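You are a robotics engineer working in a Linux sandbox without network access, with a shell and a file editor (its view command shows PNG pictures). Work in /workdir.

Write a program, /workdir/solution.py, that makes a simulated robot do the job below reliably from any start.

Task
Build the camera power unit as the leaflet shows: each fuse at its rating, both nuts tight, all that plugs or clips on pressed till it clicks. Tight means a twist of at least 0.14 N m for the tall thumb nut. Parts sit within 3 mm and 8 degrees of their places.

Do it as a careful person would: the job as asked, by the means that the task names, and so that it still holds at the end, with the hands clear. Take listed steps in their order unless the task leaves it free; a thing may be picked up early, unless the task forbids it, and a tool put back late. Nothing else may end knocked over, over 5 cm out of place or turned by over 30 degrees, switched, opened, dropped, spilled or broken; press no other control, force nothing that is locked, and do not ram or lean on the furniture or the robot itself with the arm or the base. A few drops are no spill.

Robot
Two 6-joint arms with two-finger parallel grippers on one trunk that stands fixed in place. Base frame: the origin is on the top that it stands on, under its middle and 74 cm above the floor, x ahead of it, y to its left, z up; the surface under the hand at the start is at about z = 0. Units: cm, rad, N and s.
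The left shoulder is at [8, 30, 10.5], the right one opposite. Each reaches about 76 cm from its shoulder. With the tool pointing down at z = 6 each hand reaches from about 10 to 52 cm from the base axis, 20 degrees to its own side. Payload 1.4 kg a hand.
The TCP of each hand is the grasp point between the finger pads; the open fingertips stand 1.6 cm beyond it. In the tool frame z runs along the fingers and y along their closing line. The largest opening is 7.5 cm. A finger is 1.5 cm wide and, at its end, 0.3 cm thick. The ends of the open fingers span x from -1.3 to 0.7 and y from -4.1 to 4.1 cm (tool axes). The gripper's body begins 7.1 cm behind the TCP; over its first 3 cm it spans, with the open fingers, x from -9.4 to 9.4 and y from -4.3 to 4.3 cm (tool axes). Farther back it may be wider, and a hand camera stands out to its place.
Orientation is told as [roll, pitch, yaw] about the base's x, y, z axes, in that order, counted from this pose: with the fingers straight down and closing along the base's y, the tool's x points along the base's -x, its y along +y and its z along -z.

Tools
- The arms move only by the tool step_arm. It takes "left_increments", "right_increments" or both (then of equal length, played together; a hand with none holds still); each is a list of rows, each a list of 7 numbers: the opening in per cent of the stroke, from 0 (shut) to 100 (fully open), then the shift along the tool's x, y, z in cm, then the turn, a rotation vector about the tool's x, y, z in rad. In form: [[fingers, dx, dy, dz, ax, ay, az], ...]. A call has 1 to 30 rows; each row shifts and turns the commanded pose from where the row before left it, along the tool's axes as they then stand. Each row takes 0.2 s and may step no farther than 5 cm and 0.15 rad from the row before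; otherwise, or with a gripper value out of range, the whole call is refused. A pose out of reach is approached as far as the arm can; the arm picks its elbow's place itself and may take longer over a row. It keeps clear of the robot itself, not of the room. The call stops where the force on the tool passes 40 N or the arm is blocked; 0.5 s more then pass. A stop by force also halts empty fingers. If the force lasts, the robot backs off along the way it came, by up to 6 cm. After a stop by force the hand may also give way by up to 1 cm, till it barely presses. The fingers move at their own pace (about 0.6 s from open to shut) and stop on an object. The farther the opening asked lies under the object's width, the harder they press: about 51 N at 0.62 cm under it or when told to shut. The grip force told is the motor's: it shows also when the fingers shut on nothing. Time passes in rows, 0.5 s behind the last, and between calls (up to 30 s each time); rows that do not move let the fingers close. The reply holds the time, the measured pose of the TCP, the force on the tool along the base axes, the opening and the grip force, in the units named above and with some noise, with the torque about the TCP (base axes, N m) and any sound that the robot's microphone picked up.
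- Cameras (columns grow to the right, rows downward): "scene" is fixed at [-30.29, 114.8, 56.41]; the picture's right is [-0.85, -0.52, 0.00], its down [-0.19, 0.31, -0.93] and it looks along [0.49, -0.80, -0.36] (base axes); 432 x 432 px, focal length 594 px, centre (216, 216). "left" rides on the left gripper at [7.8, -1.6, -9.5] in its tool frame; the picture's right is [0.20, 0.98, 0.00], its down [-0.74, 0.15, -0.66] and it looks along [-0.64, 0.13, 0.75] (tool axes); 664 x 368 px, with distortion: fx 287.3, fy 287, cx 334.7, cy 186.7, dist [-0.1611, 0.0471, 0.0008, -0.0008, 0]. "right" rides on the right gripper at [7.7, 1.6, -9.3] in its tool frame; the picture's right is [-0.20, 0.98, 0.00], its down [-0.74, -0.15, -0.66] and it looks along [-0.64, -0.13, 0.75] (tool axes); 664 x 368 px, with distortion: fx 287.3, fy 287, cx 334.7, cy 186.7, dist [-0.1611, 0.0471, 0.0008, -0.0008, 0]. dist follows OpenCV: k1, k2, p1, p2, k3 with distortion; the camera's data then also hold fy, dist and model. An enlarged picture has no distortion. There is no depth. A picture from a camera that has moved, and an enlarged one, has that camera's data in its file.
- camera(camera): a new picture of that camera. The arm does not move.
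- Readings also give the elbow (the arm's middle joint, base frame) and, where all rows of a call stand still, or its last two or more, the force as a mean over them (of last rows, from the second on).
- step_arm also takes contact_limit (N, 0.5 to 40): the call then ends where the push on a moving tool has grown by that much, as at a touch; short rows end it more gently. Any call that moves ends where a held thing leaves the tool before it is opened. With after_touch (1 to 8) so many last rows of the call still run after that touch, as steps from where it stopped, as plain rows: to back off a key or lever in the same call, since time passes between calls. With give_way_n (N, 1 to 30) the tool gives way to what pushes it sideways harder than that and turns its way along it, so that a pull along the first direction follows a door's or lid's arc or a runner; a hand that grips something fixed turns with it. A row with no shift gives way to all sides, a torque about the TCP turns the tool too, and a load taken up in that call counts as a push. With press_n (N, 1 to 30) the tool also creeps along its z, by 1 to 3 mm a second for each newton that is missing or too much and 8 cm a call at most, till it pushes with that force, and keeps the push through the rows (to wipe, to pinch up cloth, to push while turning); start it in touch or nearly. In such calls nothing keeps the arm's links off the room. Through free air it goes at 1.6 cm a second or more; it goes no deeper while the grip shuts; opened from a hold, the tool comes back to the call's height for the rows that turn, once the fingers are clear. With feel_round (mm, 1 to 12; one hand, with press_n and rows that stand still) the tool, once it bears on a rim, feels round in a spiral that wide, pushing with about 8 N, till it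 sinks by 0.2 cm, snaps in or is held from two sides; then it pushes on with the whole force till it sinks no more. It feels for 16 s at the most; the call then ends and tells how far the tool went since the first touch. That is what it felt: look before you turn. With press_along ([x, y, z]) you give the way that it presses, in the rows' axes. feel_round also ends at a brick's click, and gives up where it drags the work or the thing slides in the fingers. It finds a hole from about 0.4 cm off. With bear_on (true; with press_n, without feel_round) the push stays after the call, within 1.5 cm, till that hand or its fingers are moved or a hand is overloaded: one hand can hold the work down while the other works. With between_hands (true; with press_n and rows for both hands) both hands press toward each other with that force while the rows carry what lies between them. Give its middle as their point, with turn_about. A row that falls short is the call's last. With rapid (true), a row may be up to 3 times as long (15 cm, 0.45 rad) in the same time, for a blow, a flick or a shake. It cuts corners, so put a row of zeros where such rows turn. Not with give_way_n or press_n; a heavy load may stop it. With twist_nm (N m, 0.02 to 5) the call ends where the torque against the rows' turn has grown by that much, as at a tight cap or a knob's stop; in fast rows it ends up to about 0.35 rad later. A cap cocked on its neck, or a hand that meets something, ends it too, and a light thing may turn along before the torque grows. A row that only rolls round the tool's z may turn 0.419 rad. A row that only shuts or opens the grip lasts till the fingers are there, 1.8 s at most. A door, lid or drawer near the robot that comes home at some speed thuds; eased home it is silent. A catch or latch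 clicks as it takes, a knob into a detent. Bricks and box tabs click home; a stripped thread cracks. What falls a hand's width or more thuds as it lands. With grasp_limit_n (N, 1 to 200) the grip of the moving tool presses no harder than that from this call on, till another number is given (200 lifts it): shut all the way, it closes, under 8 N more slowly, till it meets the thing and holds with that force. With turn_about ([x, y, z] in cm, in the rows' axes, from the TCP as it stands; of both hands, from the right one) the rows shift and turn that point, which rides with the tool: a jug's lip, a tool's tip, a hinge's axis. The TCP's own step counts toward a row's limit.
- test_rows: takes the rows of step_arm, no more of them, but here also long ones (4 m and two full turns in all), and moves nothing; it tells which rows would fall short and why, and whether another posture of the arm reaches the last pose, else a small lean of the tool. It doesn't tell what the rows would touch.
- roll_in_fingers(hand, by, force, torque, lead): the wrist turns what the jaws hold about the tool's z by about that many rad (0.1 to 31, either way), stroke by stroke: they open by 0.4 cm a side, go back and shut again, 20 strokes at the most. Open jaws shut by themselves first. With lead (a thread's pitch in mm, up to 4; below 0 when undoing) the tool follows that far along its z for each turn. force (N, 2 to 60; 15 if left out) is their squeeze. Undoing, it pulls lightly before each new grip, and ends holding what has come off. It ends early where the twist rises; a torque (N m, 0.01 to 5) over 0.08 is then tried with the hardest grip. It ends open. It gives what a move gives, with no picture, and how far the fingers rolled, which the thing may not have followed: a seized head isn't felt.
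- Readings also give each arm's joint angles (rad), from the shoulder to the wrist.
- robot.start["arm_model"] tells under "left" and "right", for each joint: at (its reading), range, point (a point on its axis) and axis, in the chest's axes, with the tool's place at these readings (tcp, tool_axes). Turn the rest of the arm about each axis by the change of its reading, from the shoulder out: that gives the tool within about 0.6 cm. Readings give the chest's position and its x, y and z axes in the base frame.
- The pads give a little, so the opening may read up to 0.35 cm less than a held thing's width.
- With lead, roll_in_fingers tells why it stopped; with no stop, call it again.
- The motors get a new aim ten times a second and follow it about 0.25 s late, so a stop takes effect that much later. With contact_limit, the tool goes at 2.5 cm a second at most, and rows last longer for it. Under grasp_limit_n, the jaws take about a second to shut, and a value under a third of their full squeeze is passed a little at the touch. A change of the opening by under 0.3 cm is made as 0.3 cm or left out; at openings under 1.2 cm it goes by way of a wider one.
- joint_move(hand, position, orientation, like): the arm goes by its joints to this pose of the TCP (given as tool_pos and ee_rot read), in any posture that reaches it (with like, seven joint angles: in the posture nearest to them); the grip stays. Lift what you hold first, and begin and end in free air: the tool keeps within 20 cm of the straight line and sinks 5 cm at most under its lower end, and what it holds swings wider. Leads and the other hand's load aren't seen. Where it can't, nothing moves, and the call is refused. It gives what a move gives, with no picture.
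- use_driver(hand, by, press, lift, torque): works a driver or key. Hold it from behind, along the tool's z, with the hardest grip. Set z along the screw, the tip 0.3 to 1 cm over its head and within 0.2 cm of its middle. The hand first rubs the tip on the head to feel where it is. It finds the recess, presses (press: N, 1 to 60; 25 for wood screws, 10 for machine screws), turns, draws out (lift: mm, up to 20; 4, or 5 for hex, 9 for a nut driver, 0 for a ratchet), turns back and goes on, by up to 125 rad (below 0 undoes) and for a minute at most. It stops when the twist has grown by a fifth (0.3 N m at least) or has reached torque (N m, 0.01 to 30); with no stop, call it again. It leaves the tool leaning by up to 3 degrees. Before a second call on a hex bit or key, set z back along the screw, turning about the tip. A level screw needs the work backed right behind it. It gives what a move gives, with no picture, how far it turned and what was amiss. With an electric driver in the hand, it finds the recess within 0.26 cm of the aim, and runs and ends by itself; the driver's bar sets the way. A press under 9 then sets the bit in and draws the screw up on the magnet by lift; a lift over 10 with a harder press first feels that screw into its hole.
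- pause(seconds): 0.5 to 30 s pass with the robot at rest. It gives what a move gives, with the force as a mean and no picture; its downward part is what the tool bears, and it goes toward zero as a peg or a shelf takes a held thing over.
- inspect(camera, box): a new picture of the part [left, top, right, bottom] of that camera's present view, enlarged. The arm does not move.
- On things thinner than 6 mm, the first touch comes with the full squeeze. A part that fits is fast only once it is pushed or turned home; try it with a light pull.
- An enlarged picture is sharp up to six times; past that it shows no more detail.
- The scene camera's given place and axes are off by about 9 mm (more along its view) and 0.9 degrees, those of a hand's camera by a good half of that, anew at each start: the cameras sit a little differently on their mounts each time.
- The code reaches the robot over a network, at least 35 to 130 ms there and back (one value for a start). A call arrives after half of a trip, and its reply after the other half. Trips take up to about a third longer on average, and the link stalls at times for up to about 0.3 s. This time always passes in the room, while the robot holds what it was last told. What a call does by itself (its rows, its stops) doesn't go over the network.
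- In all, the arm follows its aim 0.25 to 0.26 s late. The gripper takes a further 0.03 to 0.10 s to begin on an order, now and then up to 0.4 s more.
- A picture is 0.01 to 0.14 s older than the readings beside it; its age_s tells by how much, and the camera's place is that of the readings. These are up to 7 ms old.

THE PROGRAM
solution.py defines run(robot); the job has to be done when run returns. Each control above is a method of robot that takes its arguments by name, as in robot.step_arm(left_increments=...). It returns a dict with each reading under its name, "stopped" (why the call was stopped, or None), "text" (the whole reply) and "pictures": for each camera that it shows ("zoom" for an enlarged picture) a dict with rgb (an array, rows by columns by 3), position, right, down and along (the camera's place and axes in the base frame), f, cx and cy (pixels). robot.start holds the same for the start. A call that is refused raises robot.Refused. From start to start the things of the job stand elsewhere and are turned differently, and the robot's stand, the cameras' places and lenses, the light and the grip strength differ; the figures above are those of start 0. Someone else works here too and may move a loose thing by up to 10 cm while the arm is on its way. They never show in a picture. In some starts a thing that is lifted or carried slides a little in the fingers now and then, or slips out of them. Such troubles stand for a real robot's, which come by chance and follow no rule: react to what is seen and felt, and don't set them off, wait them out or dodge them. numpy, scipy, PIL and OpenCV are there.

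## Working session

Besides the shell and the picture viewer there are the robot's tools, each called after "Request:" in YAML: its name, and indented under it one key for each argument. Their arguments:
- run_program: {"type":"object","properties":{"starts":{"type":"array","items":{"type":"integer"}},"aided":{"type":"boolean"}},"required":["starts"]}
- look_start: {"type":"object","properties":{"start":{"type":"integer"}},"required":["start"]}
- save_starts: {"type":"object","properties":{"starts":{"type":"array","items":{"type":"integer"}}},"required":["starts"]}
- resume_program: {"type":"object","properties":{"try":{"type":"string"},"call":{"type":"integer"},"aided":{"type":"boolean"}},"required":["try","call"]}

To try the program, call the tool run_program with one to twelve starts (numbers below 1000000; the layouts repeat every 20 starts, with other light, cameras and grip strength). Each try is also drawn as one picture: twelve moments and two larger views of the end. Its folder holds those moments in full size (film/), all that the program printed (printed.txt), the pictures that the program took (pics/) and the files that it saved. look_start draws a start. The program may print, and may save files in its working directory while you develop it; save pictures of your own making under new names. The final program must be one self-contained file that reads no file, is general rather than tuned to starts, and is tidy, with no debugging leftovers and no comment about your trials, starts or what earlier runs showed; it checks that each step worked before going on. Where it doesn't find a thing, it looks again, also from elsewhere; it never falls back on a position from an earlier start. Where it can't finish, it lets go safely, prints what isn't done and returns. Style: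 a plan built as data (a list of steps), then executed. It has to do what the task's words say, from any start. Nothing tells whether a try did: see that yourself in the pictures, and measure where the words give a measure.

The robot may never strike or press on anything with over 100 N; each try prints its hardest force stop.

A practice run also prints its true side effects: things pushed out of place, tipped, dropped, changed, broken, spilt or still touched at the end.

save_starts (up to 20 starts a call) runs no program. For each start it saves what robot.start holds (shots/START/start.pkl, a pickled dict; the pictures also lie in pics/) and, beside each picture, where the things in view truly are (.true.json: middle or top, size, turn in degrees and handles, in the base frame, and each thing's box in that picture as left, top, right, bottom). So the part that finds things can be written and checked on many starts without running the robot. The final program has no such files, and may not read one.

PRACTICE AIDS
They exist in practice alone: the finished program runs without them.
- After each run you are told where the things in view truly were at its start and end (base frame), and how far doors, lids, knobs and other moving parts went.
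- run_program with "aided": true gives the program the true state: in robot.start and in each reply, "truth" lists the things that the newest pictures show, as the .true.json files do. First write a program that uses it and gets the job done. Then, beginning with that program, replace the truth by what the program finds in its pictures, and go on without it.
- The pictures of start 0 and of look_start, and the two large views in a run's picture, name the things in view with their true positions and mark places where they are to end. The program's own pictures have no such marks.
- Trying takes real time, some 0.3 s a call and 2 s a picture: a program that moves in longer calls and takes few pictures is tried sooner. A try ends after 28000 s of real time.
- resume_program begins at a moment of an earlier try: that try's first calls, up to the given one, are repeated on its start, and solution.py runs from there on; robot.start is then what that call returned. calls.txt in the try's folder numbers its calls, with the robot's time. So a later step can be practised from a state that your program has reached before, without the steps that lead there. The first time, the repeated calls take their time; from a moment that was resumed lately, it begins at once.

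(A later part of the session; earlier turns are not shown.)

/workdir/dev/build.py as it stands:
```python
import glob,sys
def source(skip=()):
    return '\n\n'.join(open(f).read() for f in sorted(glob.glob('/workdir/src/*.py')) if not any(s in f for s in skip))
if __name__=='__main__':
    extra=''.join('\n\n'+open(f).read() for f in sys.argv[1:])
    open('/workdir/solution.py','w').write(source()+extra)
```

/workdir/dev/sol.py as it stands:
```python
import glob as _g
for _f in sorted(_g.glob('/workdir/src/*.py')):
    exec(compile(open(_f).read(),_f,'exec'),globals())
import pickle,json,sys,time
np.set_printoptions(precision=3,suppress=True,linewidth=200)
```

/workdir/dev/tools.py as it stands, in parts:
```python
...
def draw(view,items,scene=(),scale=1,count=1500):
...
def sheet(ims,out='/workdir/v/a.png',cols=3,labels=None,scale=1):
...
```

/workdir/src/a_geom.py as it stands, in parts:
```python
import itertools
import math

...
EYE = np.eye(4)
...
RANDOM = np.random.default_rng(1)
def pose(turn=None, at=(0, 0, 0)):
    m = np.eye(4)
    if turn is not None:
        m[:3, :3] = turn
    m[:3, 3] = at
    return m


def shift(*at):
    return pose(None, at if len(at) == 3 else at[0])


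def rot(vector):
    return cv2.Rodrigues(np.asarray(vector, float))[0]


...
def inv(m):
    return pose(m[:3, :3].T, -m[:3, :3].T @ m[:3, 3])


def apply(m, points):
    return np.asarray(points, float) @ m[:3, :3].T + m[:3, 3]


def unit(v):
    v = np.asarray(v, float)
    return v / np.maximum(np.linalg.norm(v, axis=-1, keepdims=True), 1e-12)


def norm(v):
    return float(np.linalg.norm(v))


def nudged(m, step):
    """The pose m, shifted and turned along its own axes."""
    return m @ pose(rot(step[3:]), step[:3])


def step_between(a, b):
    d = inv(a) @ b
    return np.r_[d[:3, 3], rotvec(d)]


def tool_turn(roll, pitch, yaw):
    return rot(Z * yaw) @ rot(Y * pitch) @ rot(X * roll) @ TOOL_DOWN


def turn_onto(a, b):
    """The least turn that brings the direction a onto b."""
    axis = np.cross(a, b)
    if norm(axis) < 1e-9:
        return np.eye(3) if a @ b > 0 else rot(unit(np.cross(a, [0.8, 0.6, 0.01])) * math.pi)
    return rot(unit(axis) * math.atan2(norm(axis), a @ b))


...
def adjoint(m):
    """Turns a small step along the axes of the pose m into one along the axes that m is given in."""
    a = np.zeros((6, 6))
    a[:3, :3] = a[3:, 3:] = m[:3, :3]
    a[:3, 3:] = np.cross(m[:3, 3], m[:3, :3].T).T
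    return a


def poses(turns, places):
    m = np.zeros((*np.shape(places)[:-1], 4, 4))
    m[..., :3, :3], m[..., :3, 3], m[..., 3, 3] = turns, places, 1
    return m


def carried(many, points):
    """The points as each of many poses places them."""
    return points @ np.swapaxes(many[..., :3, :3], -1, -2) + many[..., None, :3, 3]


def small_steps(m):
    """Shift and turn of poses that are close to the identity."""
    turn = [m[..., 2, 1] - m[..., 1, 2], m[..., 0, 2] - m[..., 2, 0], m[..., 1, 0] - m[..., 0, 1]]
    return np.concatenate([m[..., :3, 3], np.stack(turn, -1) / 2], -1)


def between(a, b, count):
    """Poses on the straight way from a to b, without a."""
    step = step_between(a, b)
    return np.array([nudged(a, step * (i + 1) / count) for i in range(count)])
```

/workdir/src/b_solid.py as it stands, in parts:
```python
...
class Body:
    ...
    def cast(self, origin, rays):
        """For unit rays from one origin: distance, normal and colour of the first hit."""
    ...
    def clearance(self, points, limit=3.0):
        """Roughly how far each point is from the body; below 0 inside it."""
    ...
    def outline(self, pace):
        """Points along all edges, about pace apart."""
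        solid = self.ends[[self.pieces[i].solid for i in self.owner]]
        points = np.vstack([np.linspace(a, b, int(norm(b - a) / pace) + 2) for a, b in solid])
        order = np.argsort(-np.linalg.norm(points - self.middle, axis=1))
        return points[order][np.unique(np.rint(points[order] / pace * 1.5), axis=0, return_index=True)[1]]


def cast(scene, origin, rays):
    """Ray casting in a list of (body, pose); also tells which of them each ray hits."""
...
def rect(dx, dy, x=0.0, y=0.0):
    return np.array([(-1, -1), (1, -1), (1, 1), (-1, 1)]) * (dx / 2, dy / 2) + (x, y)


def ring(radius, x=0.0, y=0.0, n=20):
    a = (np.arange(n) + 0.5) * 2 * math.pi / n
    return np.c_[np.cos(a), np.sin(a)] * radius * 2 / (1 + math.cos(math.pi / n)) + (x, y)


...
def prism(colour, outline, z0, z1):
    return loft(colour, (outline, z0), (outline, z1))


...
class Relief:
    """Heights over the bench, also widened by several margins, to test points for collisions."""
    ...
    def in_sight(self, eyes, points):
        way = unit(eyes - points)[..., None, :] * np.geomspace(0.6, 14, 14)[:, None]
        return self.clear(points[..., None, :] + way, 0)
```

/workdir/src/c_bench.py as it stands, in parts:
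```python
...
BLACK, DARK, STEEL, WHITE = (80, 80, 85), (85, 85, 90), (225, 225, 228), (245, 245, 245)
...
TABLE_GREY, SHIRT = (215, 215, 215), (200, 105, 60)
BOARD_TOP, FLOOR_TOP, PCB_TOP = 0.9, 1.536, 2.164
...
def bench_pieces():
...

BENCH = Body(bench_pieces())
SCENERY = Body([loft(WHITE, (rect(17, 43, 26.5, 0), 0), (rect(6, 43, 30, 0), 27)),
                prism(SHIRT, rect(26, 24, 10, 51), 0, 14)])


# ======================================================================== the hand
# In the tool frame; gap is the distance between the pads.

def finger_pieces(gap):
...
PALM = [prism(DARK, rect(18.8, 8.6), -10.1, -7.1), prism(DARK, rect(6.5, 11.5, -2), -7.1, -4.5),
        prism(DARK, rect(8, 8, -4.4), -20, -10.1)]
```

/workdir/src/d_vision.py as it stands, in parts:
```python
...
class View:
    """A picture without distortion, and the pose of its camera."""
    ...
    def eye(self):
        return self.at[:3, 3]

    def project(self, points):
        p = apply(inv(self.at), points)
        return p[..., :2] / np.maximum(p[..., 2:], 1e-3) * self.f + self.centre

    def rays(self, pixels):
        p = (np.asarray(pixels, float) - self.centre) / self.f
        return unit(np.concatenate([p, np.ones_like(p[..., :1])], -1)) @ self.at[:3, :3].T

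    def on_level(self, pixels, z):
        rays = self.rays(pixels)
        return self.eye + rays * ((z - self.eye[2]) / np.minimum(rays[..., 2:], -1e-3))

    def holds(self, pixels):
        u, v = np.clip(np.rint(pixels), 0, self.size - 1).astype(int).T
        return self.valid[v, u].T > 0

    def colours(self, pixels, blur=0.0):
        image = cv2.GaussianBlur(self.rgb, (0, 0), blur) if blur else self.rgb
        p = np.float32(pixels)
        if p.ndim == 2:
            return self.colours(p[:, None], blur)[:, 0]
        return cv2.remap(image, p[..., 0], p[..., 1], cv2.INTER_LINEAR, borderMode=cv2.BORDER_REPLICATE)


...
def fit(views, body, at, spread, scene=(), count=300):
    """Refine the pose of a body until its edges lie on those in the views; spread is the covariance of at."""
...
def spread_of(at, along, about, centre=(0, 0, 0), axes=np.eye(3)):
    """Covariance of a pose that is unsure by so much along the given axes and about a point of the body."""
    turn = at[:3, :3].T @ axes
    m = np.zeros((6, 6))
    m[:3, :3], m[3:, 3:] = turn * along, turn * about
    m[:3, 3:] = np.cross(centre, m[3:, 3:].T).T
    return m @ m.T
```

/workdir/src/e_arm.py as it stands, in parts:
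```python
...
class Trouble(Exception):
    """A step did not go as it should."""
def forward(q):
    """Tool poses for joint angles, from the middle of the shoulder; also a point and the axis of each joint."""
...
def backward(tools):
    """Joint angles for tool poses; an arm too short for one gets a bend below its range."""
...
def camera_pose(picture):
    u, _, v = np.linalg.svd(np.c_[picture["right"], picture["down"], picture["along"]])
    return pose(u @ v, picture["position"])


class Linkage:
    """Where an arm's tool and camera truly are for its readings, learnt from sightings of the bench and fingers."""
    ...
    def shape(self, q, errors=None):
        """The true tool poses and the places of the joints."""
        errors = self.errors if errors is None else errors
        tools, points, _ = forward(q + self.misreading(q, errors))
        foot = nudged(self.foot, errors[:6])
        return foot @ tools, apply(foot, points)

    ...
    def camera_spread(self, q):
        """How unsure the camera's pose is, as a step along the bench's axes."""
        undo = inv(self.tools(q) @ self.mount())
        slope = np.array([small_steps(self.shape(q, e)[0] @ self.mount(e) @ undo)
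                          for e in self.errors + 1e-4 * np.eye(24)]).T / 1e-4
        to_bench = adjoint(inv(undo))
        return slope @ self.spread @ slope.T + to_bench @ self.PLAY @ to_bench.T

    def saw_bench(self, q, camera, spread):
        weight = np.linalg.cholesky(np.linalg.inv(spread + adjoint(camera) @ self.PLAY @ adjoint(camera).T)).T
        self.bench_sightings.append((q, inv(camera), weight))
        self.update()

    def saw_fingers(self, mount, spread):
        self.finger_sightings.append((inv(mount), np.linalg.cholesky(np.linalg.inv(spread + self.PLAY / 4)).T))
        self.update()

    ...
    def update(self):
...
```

```bash
cd /workdir
python3 - <<'E'
s=open('/workdir/src/a_geom.py').read()
s=s.replace("import itertools\n","import functools\nimport itertools\n")
open('/workdir/src/a_geom.py','w').write(s)
s=open('/workdir/src/c_bench.py').read()
s=s.replace('''

BENCH = Body(bench_pieces())
''','''

BENCH = Body(bench_pieces())
TABLE = Body([prism(TABLE_GREY, rect(75, 110, -8, 0), -3, 0)])
TRUNK = Body([prism(DARK, rect(9, 9), 0, 60)] + [piece for y in (30, -30) for piece in (
    prism(DARK, rect(10, 22, 6, y), 0, 2), prism(DARK, ring(5.5, 6, y, 8), 0, 14))])
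''')
s+='''

@functools.lru_cache(None)
def fingers(gap):
    return Body(finger_pieces(gap))


@functools.lru_cache(None)
def hand(gap):
    return Body(finger_pieces(gap) + PALM)


PALM_POINTS = Body(PALM).outline(1.3)
FINGER_POINTS = Body(finger_pieces(2.0)).outline(0.45)
HAND_LEVELS = np.r_[np.digitize(-FINGER_POINTS[:, 2], [-0.3, 1.3, 3]) + 1, np.full(len(PALM_POINTS), 5)]


def hand_points(gap):
    return np.vstack([FINGER_POINTS + np.sign(FINGER_POINTS[:, 1:2]) * Y * (gap / 2 - 1), PALM_POINTS])
'''
open('/workdir/src/c_bench.py','w').write(s)
E
cat > src/f_move.py <<'E'
UPPER_LINK, FORE_LINK, WRIST_LINK = (Body([prism(WHITE, rect(w, w), -3.5, length + 3.5)])
                                     for w, length in ((8, UPPER_ARM), (8, FOREARM), (8, WRIST)))


class Arm:
    """One arm with its hand and camera. Poses are true ones, in the frame of the bench."""

    def __init__(self, robot, scene, side):
        self.robot, self.scene, self.side, self.other = robot, scene, side, None
        start = robot.start
        model = start["arm_model"][side]
        self.foot = shift(np.array(start["chest position"]) + np.array(model["point"][0]) * (1, 1, 0))
        ranges = np.array(model["range"])[[0, 1, 3, 4, 5, 6]] - np.array([0, 0, 0, 0, math.pi / 2, 0])[:, None]
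        ranges[0] = -2.3, 2.3
        self.low, self.high = ranges.T
        self.take(start)
        self.aim, self.opening, self.load, self.drift = forward(self.q)[0], 100.0, None, EYE
        self.lens = {key: start["pictures"][side][key] for key in ("f", "fy", "cx", "cy", "dist")}
        mount = inv(self.foot @ self.aim) @ camera_pose(start["pictures"][side])
        self.linkage = Linkage(shift(-31, -3, 0) @ self.foot, mount)
        pixels = start["pictures"][side]["rgb"].reshape(-1, 3) + 1.0
        self.white = np.median(unit(pixels[pixels.min(1) > np.percentile(pixels.min(1), 80)]), 0)

    # ---- state

    def take(self, reply):
        read = pose(tool_turn(*reply[self.side + "_ee_rot"]), reply[self.side + "_tool_pos"])
        self.q, self.gap = backward(inv(self.foot) @ read), reply[self.side + "_finger_gap"]
        self.reply = reply
        return reply

    @property
    def tool(self):
        return self.drift @ self.linkage.tools(self.q)

    @property
    def camera(self):
        return self.tool @ self.linkage.mount()

    def hand_solid(self):
        return hand(round(max(self.gap, 0), 1)), self.tool

    def solids(self):
        joints = self.linkage.shape(self.q)[1]
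        links = [(link, pose(turn_onto(Z, unit(b - a)), a))
                 for link, a, b in zip((UPPER_LINK, FORE_LINK, WRIST_LINK), joints[1:], joints[2:])]
        return [self.hand_solid(), *links] + ([(self.load.body, self.tool @ self.load.at)] if self.load else [])

    # ---- where it can be

    def reaches(self, q, margin=0.06):
        return ((q > self.low + margin) & (q < self.high - margin)).all(-1)

    def link_points(self, joints):
        share = np.linspace(0.2, 1, 5)[:, None]
        return np.concatenate([joints[:, None, 2] * (1 - share) + joints[:, None, 3] * share, joints[:, None, 4]], 1)

    def free(self, q, room=2.0):
        """For many joint angles: whether the arm and its load are well clear of everything there."""
        ok, relief = self.reaches(q, 0.02), self.scene.relief()
        tools, joints = self.linkage.shape(q[ok])
        points, levels = hand_points(self.opening / 100 * STROKE if self.load is None else self.gap), np.maximum(HAND_LEVELS + 2, 6)
        if self.load:
            points = np.vstack([points, apply(self.load.at, self.load.points)])
            levels = np.r_[levels, np.full(len(self.load.points), 6)]
        points, links = carried(tools, points), self.link_points(joints)
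        clear = relief.clear(points, levels) & relief.clear(links, -1)
        for body, at in self.other.solids():
            for some, margin in ((points[:, ::3], room), (links, room + 4)):
                if clear.any():
                    gap = body.clearance(apply(inv(at), some[clear].reshape(-1, 3)), margin)
                    clear[clear] = gap.reshape(clear.sum(), -1).min(1) >= margin
        ok[ok] = clear
        return ok

    def stride(self, a, b):
        """Roughly how far the hand goes from one posture to another."""
        return np.linalg.norm((b - a) * (36, 34, 34, 26, 20, 13), axis=-1)

    def route(self, goal, room):
        """Postures that lead to the goal on straight, free lines."""
        def open_way(a, b):
            return self.free(np.linspace(a, b, int(self.stride(a, b) / 1.2) + 3)[1:], room).all()

        start = np.clip(self.q, self.low + 0.03, self.high - 0.03)
        if open_way(start, goal):
            return [goal]
        for width in (0.15, 0.3, 0.6):
            lift = RANDOM.uniform(0, 1.5 * width, (40, 1, 1)) * (0, -1, 0, 0, 0, 0)
            share = RANDOM.uniform(0, 0.5, (40, 1, 1)) * np.array([[1], [-1]]) + [[0], [1]]
            vias = start + (goal - start) * share + lift + RANDOM.normal(0, width / 2, (40, 1, 6))
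            vias = np.clip(vias, self.low + 0.08, self.high - 0.08)
            vias = vias[self.free(vias.reshape(-1, 6), room).reshape(-1, 2).all(1)]
            for a, b in sorted(vias, key=lambda v: self.stride(start, v[0]) + self.stride(*v) + self.stride(v[1], goal)):
                if open_way(start, a) and open_way(a, b) and open_way(b, goal):
                    return [a, b, goal]
        raise Trouble(f"no free way for the {self.side} arm")

    # ---- moving

    def command(self, aims, **options):
        """Lead the motors' aim through these poses. True if nothing stopped them."""
        for first in range(0, len(aims), 30):
            chain = [self.aim, *aims[first:first + 30]]
            rows = [[self.opening, *map(float, step_between(a, b))] for a, b in zip(chain, chain[1:])]
            reply = self.take(self.robot.step_arm(**{self.side + "_increments": rows}, **options))
            if reply["stopped"] or "out of reach" in reply["text"]:
                self.aim = forward(self.q)[0]
                return False
            self.aim = chain[-1]
        return True

    def travel(self, goal, room=2.0, pace=1.0):
        """Go through free air to these joint angles."""
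        postures, here = [], backward(self.aim)
        for via in self.route(goal, room):
            fine = forward(np.linspace(here, via, 12))[0]
            most = np.max([np.abs(small_steps(np.linalg.inv(fine[:-1]) @ fine[1:])).max(0)], 0) * 11
            count = int(max(norm(most[:3]) / 4.2, norm(most[3:]) / 0.135, np.abs(via - here).max() / 0.15) / pace) + 1
            shares = np.r_[np.arange(1, count), count - 0.3, count] / count
            postures += list(here + (via - here) * shares[:, None])
            here = via
        self.drift = EYE
        if not self.command(forward(np.array(postures))[0]):
            raise Trouble(f"the {self.side} arm was stopped on its way: {self.reply['stopped']}")
        self.aim = nudged(self.aim, 0.2 * step_between(self.aim, forward(self.q)[0]))

    def slide(self, target, pace=2.0, **options):
        """Move the tool straight by what it lacks to the target, pace cm a row."""
        lack = forward(self.linkage.joints(inv(self.drift) @ target))[0]
        read = forward(self.q)[0]
        end = pose(lack[:3, :3] @ read[:3, :3].T @ self.aim[:3, :3], self.aim[:3, 3] + lack[:3, 3] - read[:3, 3])
        step = step_between(self.aim, end)
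        return self.command(between(self.aim, end, int(max(norm(step[:3]) / pace, norm(step[3:]) / 0.1)) + 1), **options)

    def open_to(self, gap, **options):
        self.opening = float(np.clip(gap / STROKE * 100, 0, 100))
        return self.command([self.aim], **options)

    # ---- looking

    def vantages(self, targets, near, far, count=3000):
        """Free postures that look down on some of the targets; their cameras and which targets each one sees."""
        rise, bearing = np.arcsin(RANDOM.uniform(0.55, 1, count)), RANDOM.uniform(0, 2 * math.pi, count)
        toward = -np.c_[np.cos(rise) * np.cos(bearing), np.cos(rise) * np.sin(bearing), np.sin(rise)]
        ray = unit(np.c_[RANDOM.uniform(-0.45, 0.45, count), RANDOM.uniform(-0.45, -0.15, count), np.ones(count)])

        def frames(z, hint):
            x = unit(np.cross(hint, z))
            return np.stack([x, np.cross(z, x), z], -1)

        turns = frames(toward, RANDOM.normal(size=(count, 3))) @ frames(ray, Y).transpose(0, 2, 1)
        aimed = targets[RANDOM.integers(len(targets), size=count)]
        cameras = poses(turns, aimed - toward * RANDOM.uniform(near, far, (count, 1)))
        q = self.linkage.joints(cameras @ inv(self.linkage.mount()))
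        keep = self.reaches(q, 0.1)
        keep[keep] = self.free(q[keep], 3.0)
        return q[keep], cameras[keep], self.sees(cameras[keep], targets)

    def sees(self, cameras, targets):
        local = carried(np.linalg.inv(cameras), targets)
        u, v = np.moveaxis(local[..., :2] / np.maximum(local[..., 2:], 1e-3), -1, 0)
        seen = (np.abs(u) < 1.0) & (v > -0.58) & (v < -0.12 + 0.9 * np.maximum(np.abs(u) - 0.55, 0))
        camera, target = np.nonzero(seen)
        seen[seen] = self.scene.relief().in_sight(cameras[camera, :3, 3], targets[target] + 0.3 * Z)
        return seen

    def look(self, target=None, radius=None):
        """The whole picture, or an enlarged one of a ball round the target."""
        if target is None:
            picture = self.robot.camera(camera=self.side)["pictures"][self.side]
        else:
            lens = self.lens
            matrix = np.array([[lens["f"], 0, lens["cx"]], [0, lens["fy"], lens["cy"]], [0, 0, 1]])
            local = apply(inv(self.camera), target)
            ball = local + radius * np.vstack([np.eye(3), -np.eye(3)])
            pixels = cv2.projectPoints(ball, np.zeros(3), np.zeros(3), matrix, np.array(lens["dist"], float))[0][:, 0]
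            half = np.array([332, 184]) * np.clip(np.ptp(pixels, axis=0).max() / 368, 1 / 6, 1)
            middle = np.clip(pixels.mean(0), half, (664, 368) - half)
            box = [int(x) for x in np.r_[middle - half, middle + half]]
            picture = self.robot.inspect(camera=self.side, box=box)["pictures"]["zoom"]
        self.q = backward(inv(self.foot) @ camera_pose(picture) @ inv(self.linkage.given_mount))
        view = View(picture, self.camera, self.white.mean() / self.white)
        view.arm, view.q, view.own = self, self.q, [self.hand_solid(), *self.other.solids()]
        return view

    def expose(self, view):
        """Bring a view to the brightness of the models, and learn the camera's colour cast from what is grey."""
        pixels = RANDOM.uniform(0, view.size - 1, (500, 2))
        pixels = pixels[view.holds(pixels)]
        _, normal, colour, which = cast([(BENCH, EYE), (TABLE, EYE), (SCENERY, EYE), *self.scene.solids(), *view.own],
                                        view.eye, view.rays(pixels))
        seen, known = view.colours(pixels) + 1, (which >= 0) & (which < 2) & (normal[:, 2] > 0.9)
        grey = known & (np.ptp(colour, axis=1) < 6) & (colour[:, 0] > 150) & (seen.max(1) < 250)
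        if grey.sum() > 40:
            tint = np.median(seen[grey] / seen[grey].mean(1, keepdims=True), 0) ** 0.5
            self.white, view.rgb = self.white * tint, view.rgb / np.float32(tint)
        if known.sum() > 20:
            view.rgb *= np.float32(np.percentile(colour[known].sum(1) / seen[known].sum(1), 40))

    def anchor(self, view, spread=None):
        """Find the bench in a view, and so where its camera truly stands. True if it was found."""
        self.expose(view)
        spread = self.linkage.camera_spread(view.q) * 4 if spread is None else spread
        found = fit([view], BENCH, EYE, spread, [(TABLE, EYE), *self.scene.solids(), *view.own], 500)
        view.found = found
        if found.support < 0.22 or found.count < 80:
            return False
        view.at = inv(found.at) @ view.at
        self.linkage.saw_bench(view.q, view.at, found.spread)
        self.drift = view.at @ inv(self.linkage.tools(view.q) @ self.linkage.mount())
        return True

    def find_fingers(self):
        """See where the camera sits with respect to the fingers."""
        view = self.look(apply(self.tool, -0.5 * Z), 3.2)
        self.expose(view)
        body, mount = fingers(round(self.gap, 2)), self.linkage.mount()
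        view.at, to_tool = mount, adjoint(mount)
        spread = to_tool @ self.linkage.spread[18:, 18:] @ to_tool.T * 2 + self.linkage.PLAY
        found = max((fit([view], body, EYE, spread) for _ in range(3)), key=lambda f: f.support)
        view.found = found
        if found.support > 0.3:
            self.linkage.saw_fingers(inv(found.at) @ mount, found.spread)
        return view
E
cat > src/g_scene.py <<'E'
# ======================================================================== what is known of the scene


class Scene:
    def __init__(self):
        self.things, self.fixed, self.reliefs = [], Relief([(BENCH, EYE), (SCENERY, EYE)]), {}

    def solids(self, without=None):
        return [(t.body, t.at) for t in self.things if t.at is not None and t is not without]

    def relief(self, without=None):
        solids = self.solids(without)
        key = b"".join(at.tobytes() for _, at in solids)
        if key not in self.reliefs:
            self.reliefs = dict(list(self.reliefs.items())[-1:] + [(key, Relief(solids, self.fixed))])
        return self.reliefs[key]


def find_bench(arm):
    """Find the chassis by its green board, from a posture that is safe wherever it stands."""
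    inward = -np.sign(arm.foot[1, 3])
    for x, y, yaw in ((23, 13, 0.6), (20, 11, 0.3), (26, 15, 0.9), (19, 16, 0.7)):
        goal = backward(inv(arm.foot) @ pose(tool_turn(0, -0.1, inward * yaw), (x, -inward * y, 17)))
        if not arm.command(forward(np.linspace(backward(arm.aim), goal, 12)[1:])[0]):
            continue
        view = arm.look()
        rgb = cv2.GaussianBlur(view.rgb, (0, 0), 1.5) + 8
        green = (rgb[..., 1] > 1.3 * rgb[..., 0]) & (rgb[..., 1] > 1.15 * rgb[..., 2]) & (view.valid > 0)
        count, labels, stats, _ = cv2.connectedComponentsWithStats(green.astype(np.uint8))
        if count < 2:
            continue
        spots = view.on_level(np.argwhere(labels == 1 + stats[1:, 4].argmax())[:, ::-1], PCB_TOP)
        (u, v), sides, turn = cv2.minAreaRect(np.float32(spots[:, :2]))
        if not 90 < sides[0] * sides[1] < 230:
            continue
        middle = np.array([-3.5, 3.3, PCB_TOP])
        guess = pose(rot(Z * math.radians((turn + 45) % 90 - 45)), (u, v, PCB_TOP)) @ shift(-middle)
        arm.expose(View.moved(view, inv(guess)))
        ray = turn_onto(Z, unit(view.eye - middle))
        spread = spread_of(EYE, (0.45, 0.45, 1.3), 0.05, middle, ray)
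        found = max((fit([view], BENCH, EYE, spread, [(TABLE, EYE)], 500) for _ in range(5)), key=lambda f: f.support)
        view.found = found
        if found.support > 0.25:
            arm.linkage.foot = inv(guess) @ arm.linkage.foot
            arm.linkage.saw_bench(view.q, View.moved(view, inv(found.at)).at, found.spread)
            return view
    raise Trouble("the chassis was not found")
E
python3 - <<'E'
s=open('/workdir/src/d_vision.py').read()
s=s.replace('''    def project(self, points):''','''    def moved(self, by):
        self.at = by @ self.at
        return self

    def project(self, points):''')
open('/workdir/src/d_vision.py','w').write(s)
s=open('/workdir/src/g_scene.py').read()
s=s.replace("View.moved(view, inv(guess))","view.moved(inv(guess))").replace("View.moved(view, inv(found.at))","view.moved(inv(found.at))")
open('/workdir/src/g_scene.py','w').write(s)
E
cat > dev/t_collect.py <<'E'
import pickle,time
np.set_printoptions(precision=3,suppress=True,linewidth=200)
def pack(v,tag):
    d={k:x for k,x in v.__dict__.items() if k not in('arm','own','found','rgb','valid')}
    d.update(side=v.arm.side,gap=v.arm.gap,tag=tag,rgb=np.clip(v.rgb*0.8,0,255).astype('u1'),valid=np.packbits(v.valid),other=(v.arm.other.q,v.arm.other.gap))
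    return d
def run(robot):
    scene=Scene();L,R=Arm(robot,scene,'left'),Arm(robot,scene,'right');L.other,R.other=R,L
    V=[];t0=time.time();truth={}
    def note(r):
        for t in r.get('truth',[]): truth[(t['name'],tuple(t['centre']))]=t
    note(robot.start)
    cam=robot.camera
    class Rb:
        def __getattr__(s,k): return getattr(robot,k)
        def camera(s,**k):
            r=robot.camera(**k);note(r);return r
    L.robot=R.robot=Rb()
    try:
      for a in (L,R):
        v=find_bench(a);V.append(pack(v,'bench'));print(a.side,v.found.support,v.found.count,a.linkage.foot[:3,3],time.time()-t0)
      base=L.linkage.foot@inv(L.foot);scene.fixed.add(TRUNK,base)
      park={a.side:a.q.copy() for a in (L,R)}
      for a in (L,R):
        o=a.other;q=park[o.side].copy();q[0]=-0.3*np.sign(q[0]);q[1]-=0.3;o.travel(q)
        seen=[]
        for i in range(5):
            q,c,s=a.vantages(np.array([[-3.,3,2]]),20,28);q=q[s[:,0]]
            seen.append(a.q);m=np.min([a.stride(q,x) for x in seen],0).clip(0,30)-0.4*a.stride(q,a.q)
            a.travel(q[m.argmax()]);v=a.look();b=a.camera;ok=a.anchor(v);V.append(pack(v,'cal'))
            print(a.side,len(q),ok,round(v.found.support,2),v.found.count,step_between(b,v.at),'lag',step_between(a.aim,forward(a.q)[0]),round(time.time()-t0))
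            if i in(2,4):
                v=a.find_fingers();V.append(pack(v,'fingers'));print('fingers',v.found.support,step_between(EYE,v.found.at))
        print(a.linkage.errors)
      cx=np.mean([inv(nudged(a.linkage.foot,a.linkage.errors[:6])@inv(a.foot))[:3,3] for a in (L,R)],0);print('chassis',cx)
      cx=np.array([min((26.5,31.5,36.5),key=lambda x:abs(x-cx[0])),min((-2,3,8),key=lambda x:abs(x-cx[1])),0])
      class Th: pass
      for a in (L,R):
        o=a.other;q=park[o.side].copy();q[0]=-0.3*np.sign(q[0]);q[1]-=0.3;o.travel(q)
        sg=1 if a is L else -1
        for p in ((-2,sg*24,1),(10,sg*24,1),(-15,sg*14,0),(8,sg*38,0)):
            q,c,s=a.vantages(np.array([p],float),22,28);q=q[s[:,0]&(a.linkage.tools(q)[:,2,3]>11)]
            if len(q)==0: continue
            a.travel(q[a.stride(q,a.q).argmin()]);v=a.look();b=a.camera;ok=a.anchor(v);V.append(pack(v,'wide'));print(ok,round(v.found.support,2),v.found.count,step_between(b,v.at))
            scene.things=[]
            for (n,c),t in truth.items():
                if n in('orange t-shirt','blue job board','power unit chassis','power unit leaflet'): continue
                th=Th();th.name=n;th.size=t['size'];w=max(t['size']);th.body=Body([prism(DARK,ring(w/2,n=8),0,t['foot_top_z'][1]) if w<6 else prism(DARK,rect(t['size'][0],max(t['size'][1],2.9)),0,t['foot_top_z'][1])])
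                th.at=pose(rot(Z*math.radians(t['yaw'])),(np.array(c)-cx)*(1,1,0));th.c=np.array(c)-cx;th.t=t;scene.things.append(th)
        for th in list(scene.things):
            left=any(k in th.name for k in('module','nut','blade','terminal'))
            if left!=(a is L): continue
            r=max(th.size)*0.62+0.3;dirs=[];top=th.c*(1,1,0)+Z*th.t['foot_top_z'][1]
            for i in range(NV if 'blade' not in th.name else 2):
                q,c,s=a.vantages(top[None],13+r,19+r,5000);q,c=q[s[:,0]],c[s[:,0]]
                if len(q)==0: print('no view',th.name);break
                d=unit(c[:,:3,3]-th.c);m=-0.01*a.stride(q,a.q)+(np.min([np.arccos((d@x).clip(-1,1)) for x in dirs],0) if dirs else -0.5*d[:,2])
                k=m.argmax();dirs.append(d[k])
                try: a.travel(q[k])
                except Trouble as e: print(e);continue
                v=a.look(th.c,r);a.expose(v);d=pack(v,th.name);d['truth']=th.t;d['c']=th.c;V.append(d)
            print(th.name,round(time.time()-t0),a.reply['time_s'])
    finally:
      pickle.dump(dict(V=V,truth=truth,link={a.side:a.linkage.__dict__ for a in (L,R)}),open('views.pkl','wb'))
NV=3
E
python3 dev/build.py dev/t_collect.py && python3 -c "
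import time;t=time.time()
import solution as s;print(time.time()-t,len(s.PALM_POINTS),len(s.FINGER_POINTS))"
```

```text
0.6165554523468018 234 268
```

Request:
run_program:
  starts: [4]
  aided: true

```text
start 4: the program ran to its end; ended at 227 s after 144 calls; force stops 0; side effects: none; picture: runs/011_start4/film.png
truly, at the start (base frame, cm): supply module middle [48.1, 23.0, 2.3], turned -178.0 degrees; standby block battery middle [45.5, -22.0, 3.5], turned -90.0 degrees; purple blade fuse middle [36.0, 21.0, 1.9], turned -90.0 degrees; terminal block middle [20.0, 6.3, 0.6], turned -133.0 degrees; red blade fuse middle [36.9, 32.4, 1.2], turned -82.0 degrees; terminal block middle [18.5, 10.9, 0.6], turned -7.0 degrees; grey blade fuse middle [32.5, 13.3, 1.2], turned 158.0 degrees; terminal block middle [24.4, 23.8, 0.9], turned 81.0 degrees; orange blade fuse middle [36.0, 25.5, 1.9], turned -90.0 degrees; terminal block middle [46.1, 16.0, 1.5], turned -27.0 degrees; fuse guard middle [29.0, -27.5, 2.4], turned -90.0 degrees; plug-in relay middle [31.2, -18.3, 2.0], turned -85.0 degrees; round buzzer middle [41.6, -30.3, 1.9], turned 35.0 degrees; tamper contact middle [41.7, -43.8, 0.6], turned -93.0 degrees; tall thumb nut middle [49.8, 6.4, 1.8], turned 13.0 degrees; tall thumb nut middle [39.4, 17.7, 1.8], turned -87.0 degrees
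truly, at the end (base frame, cm): supply module middle [48.1, 23.0, 2.3], turned -178.0 degrees; standby block battery middle [45.5, -22.0, 3.5], turned -90.0 degrees; purple blade fuse middle [36.0, 21.0, 1.9], turned -90.0 degrees; terminal block middle [20.0, 6.3, 0.6], turned -133.0 degrees; red blade fuse middle [36.9, 32.4, 1.2], turned -82.0 degrees; terminal block middle [18.5, 10.9, 0.6], turned -7.0 degrees; grey blade fuse middle [32.5, 13.3, 1.2], turned 158.0 degrees; terminal block middle [24.4, 23.8, 0.9], turned 81.0 degrees; orange blade fuse middle [36.0, 25.5, 1.9], turned -90.0 degrees; terminal block middle [46.1, 16.0, 1.5], turned -27.0 degrees; fuse guard middle [29.0, -27.5, 2.4], turned -90.0 degrees; plug-in relay middle [31.2, -18.3, 2.0], turned -85.0 degrees; round buzzer middle [41.6, -30.3, 1.9], turned 35.0 degrees; tamper contact middle [41.7, -43.8, 0.6], turned -93.0 degrees; tall thumb nut middle [49.8, 6.4, 1.8], turned 13.0 degrees; tall thumb nut middle [39.4, 17.7, 1.8], turned -87.0 degrees
1 -0.239 -0.056 -0.035  0.001] lag [-0.001 -0.014 -0.104 -0.006 -0.002  0.009] 16
left 474 True 0.43 719 [-0.617 -0.516 -0.381  0.    -0.006 -0.001] lag [-0.18   0.018 -0.022 -0.004 -0.005  0.004] 19
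left 475 True 0.42 835 [-0.307 -0.126  0.127 -0.002  0.012  0.01 ] lag [-0.106  0.066 -0.073  0.001  0.001 -0.001] 21
fingers 0.43813316315025336 [-0.32  -0.045  0.254 -0.006  0.014  0.002]
left 502 False 0.0 0 [0. 0. 0. 0. 0. 0.] lag [-0.08  -0.02  -0.06  -0.005  0.002 -0.   ] 24
left 546 False 0.0 0 [0. 0. 0. 0. 0. 0.] lag [ 0.082 -0.079  0.015  0.002  0.002 -0.01 ] 29
fingers 0.36840875137850193 [-0.004 -0.003  0.001 -0.     0.006 -0.001]
[-2.932 -1.296  0.265  0.008 -0.003  0.086  0.    -0.019  0.029 -0.038  0.021  0.078  0.     0.007 -0.006  0.003  0.002  0.007  0.515 -0.469 -1.594 -0.015 -0.004  0.002]
right 473 True 0.5 1018 [-0.386 -0.054  0.159 -0.015  0.004  0.001] lag [-0.045  0.097 -0.161  0.006 -0.001 -0.001] 35
right 501 True 0.39 802 [-0.527  0.111 -0.008 -0.001  0.017  0.015] lag [ 0.104 -0.036 -0.259 -0.003  0.007 -0.003] 38
right 505 True 0.37 926 [-0.046 -0.053  0.182  0.003 -0.008 -0.008] lag [0.008 0.061 0.079 0.001 0.007 0.003] 40
fingers 0.46539969914583856 [-0.202 -0.097 -0.146  0.     0.018 -0.002]
right 458 True 0.47 886 [ 0.281  0.254  0.049  0.006 -0.009 -0.007] lag [ 0.001  0.092 -0.167 -0.003 -0.005  0.008] 44
right 455 True 0.35 1281 [ 0.116  0.145  0.045  0.003 -0.01  -0.008] lag [ 0.105  0.014 -0.058 -0.003  0.003  0.003] 46
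fingers 0.40268442552715245 [-0.042 -0.    -0.003  0.002  0.007  0.001]
[-2.663  0.781 -0.083 -0.003  0.001 -0.013 -0.     0.012 -0.026 -0.023 -0.062 -0.002  0.    -0.003  0.01   0.008  0.008  0.009  0.064 -0.477  0.376 -0.009  0.006  0.01 ]
chassis [37.47  -1.946  0.031]
False 0.0 0 [0. 0. 0. 0. 0. 0.]
False 0.0 0 [0. 0. 0. 0. 0. 0.]
False 0.0 0 [0. 0. 0. 0. 0. 0.]
supply module 65 73.3
purple blade fuse 71 79.3
terminal block 80 91.2
red blade fuse 87 99.4
terminal block 96 110.8
grey blade fuse 102 117.6
terminal block 111 127.7
orange blade fuse 115 131.8
terminal block 123 141.7
tall thumb nut 130 149.9
tall thumb nut 138 159.7
True 0.44 1045 [ 0.018  0.321 -0.168  0.003 -0.003 -0.001]
True 0.47 876 [ 0.164  0.027  0.073 -0.001 -0.004 -0.002]
True 0.43 657 [ 0.085  0.028 -0.081  0.    -0.003 -0.004]
True 0.43 784 [ 0.082  0.144 -0.073  0.004  0.002  0.   ]
standby block battery 156 179.2
fuse guard 164 189.1
plug-in relay 174 199.2
round buzzer 184 210.0
tamper contact 191 218.1
battery clip 199 227.0
```

```bash
cd /workdir; head -5 runs/011_start4/printed.txt; cat >> dev/tools.py <<'E'
def unpack(d):
    v=View.__new__(View);v.__dict__.update(d);v.rgb=d['rgb'].astype(np.float32)/0.8
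    v.valid=np.unpackbits(d['valid'])[:v.rgb.shape[0]*v.rgb.shape[1]].reshape(v.rgb.shape[:2]);return v
def loadviews(run):
    D=pickle.load(open(glob.glob(f'/workdir/runs/{run:03d}_*/views.pkl')[0],'rb'));return [unpack(d) for d in D['V']],D
import glob
E
cd dev; python3 -c "
from tools import *
V,D=loadviews(11)
W=[v for v in V if v.tag in('bench','cal','wide')][:12]
sheet([draw(v,[(BENCH,EYE)]) for v in W],cols=3,scale=0.6,labels=[v.side+v.tag for v in W])
"
```

```text
left 0.31980444179425815 842 [-27.244  32.778  10.51 ] 3.229767322540283
right 0.34431912878500387 931 [-28.78  -28.564  10.51 ] 11.416773557662964
left 494 True 0.43 937 [ 1.74  -0.421 -0.239 -0.056 -0.035  0.001] lag [-0.001 -0.014 -0.104 -0.006 -0.002  0.009] 16
left 474 True 0.43 719 [-0.617 -0.516 -0.381  0.    -0.006 -0.001] lag [-0.18   0.018 -0.022 -0.004 -0.005  0.004] 19
left 475 True 0.42 835 [-0.307 -0.126  0.127 -0.002  0.012  0.01 ] lag [-0.106  0.066 -0.073  0.001  0.001 -0.001] 21
```

View /workdir/v/a.png

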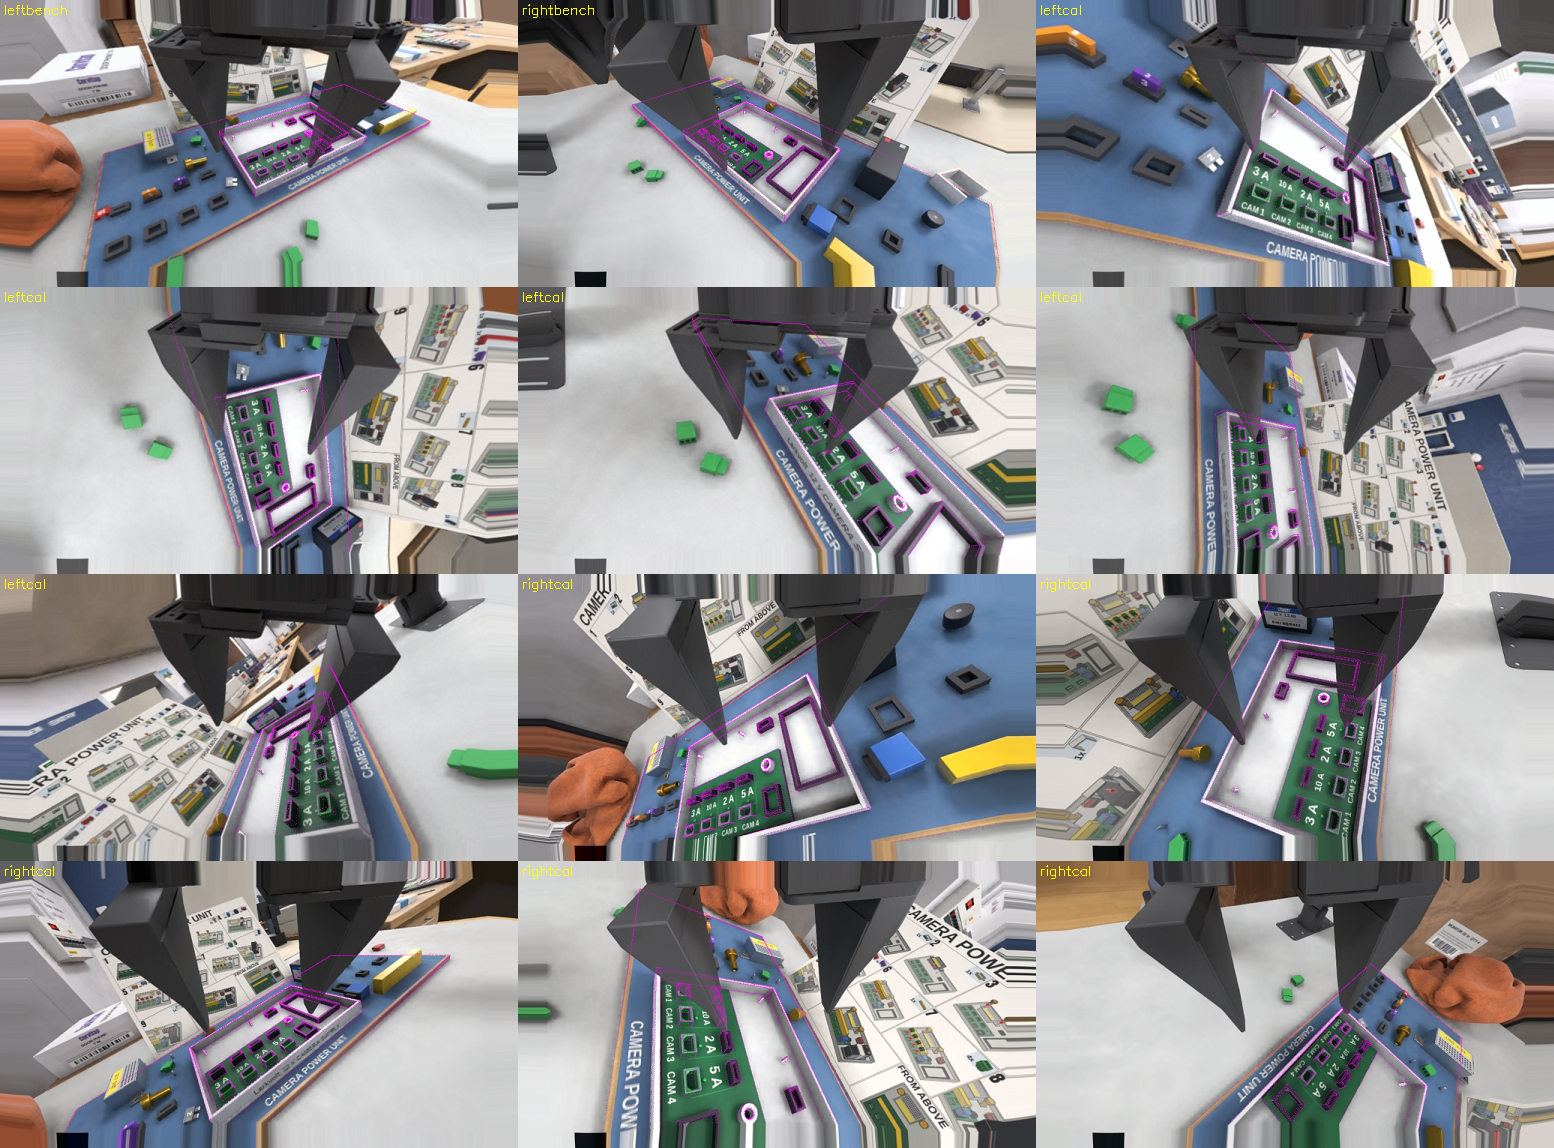

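```bash
cd /workdir/dev; python3 -c "
from tools import *
V,D=loadviews(11)
def crop(v):
    im=np.clip(v.rgb*0.85,0,255).astype('u1')[::-1,::-1]
    return im[:,110:-110].copy()
W=[v for v in V if 'truth' in v.__dict__]
print(len(W))
A=[v for v in W if 'terminal' in v.tag]
sheet([crop(v) for v in A],cols=4,scale=0.9,labels=[V.index(v) for v in A])
A=[v for v in W if 'blade' in v.tag or 'nut' in v.tag]
sheet([crop(v) for v in A],'/workdir/v/b.png',cols=4,scale=0.9,labels=[V.index(v) for v in A])
A=[v for v in W if not any(k in v.tag for k in('blade','nut','terminal'))]
sheet([crop(v) for v in A],'/workdir/v/c.png',cols=6,scale=0.7,labels=[V.index(v) for v in A])
"
```

```text
47
```

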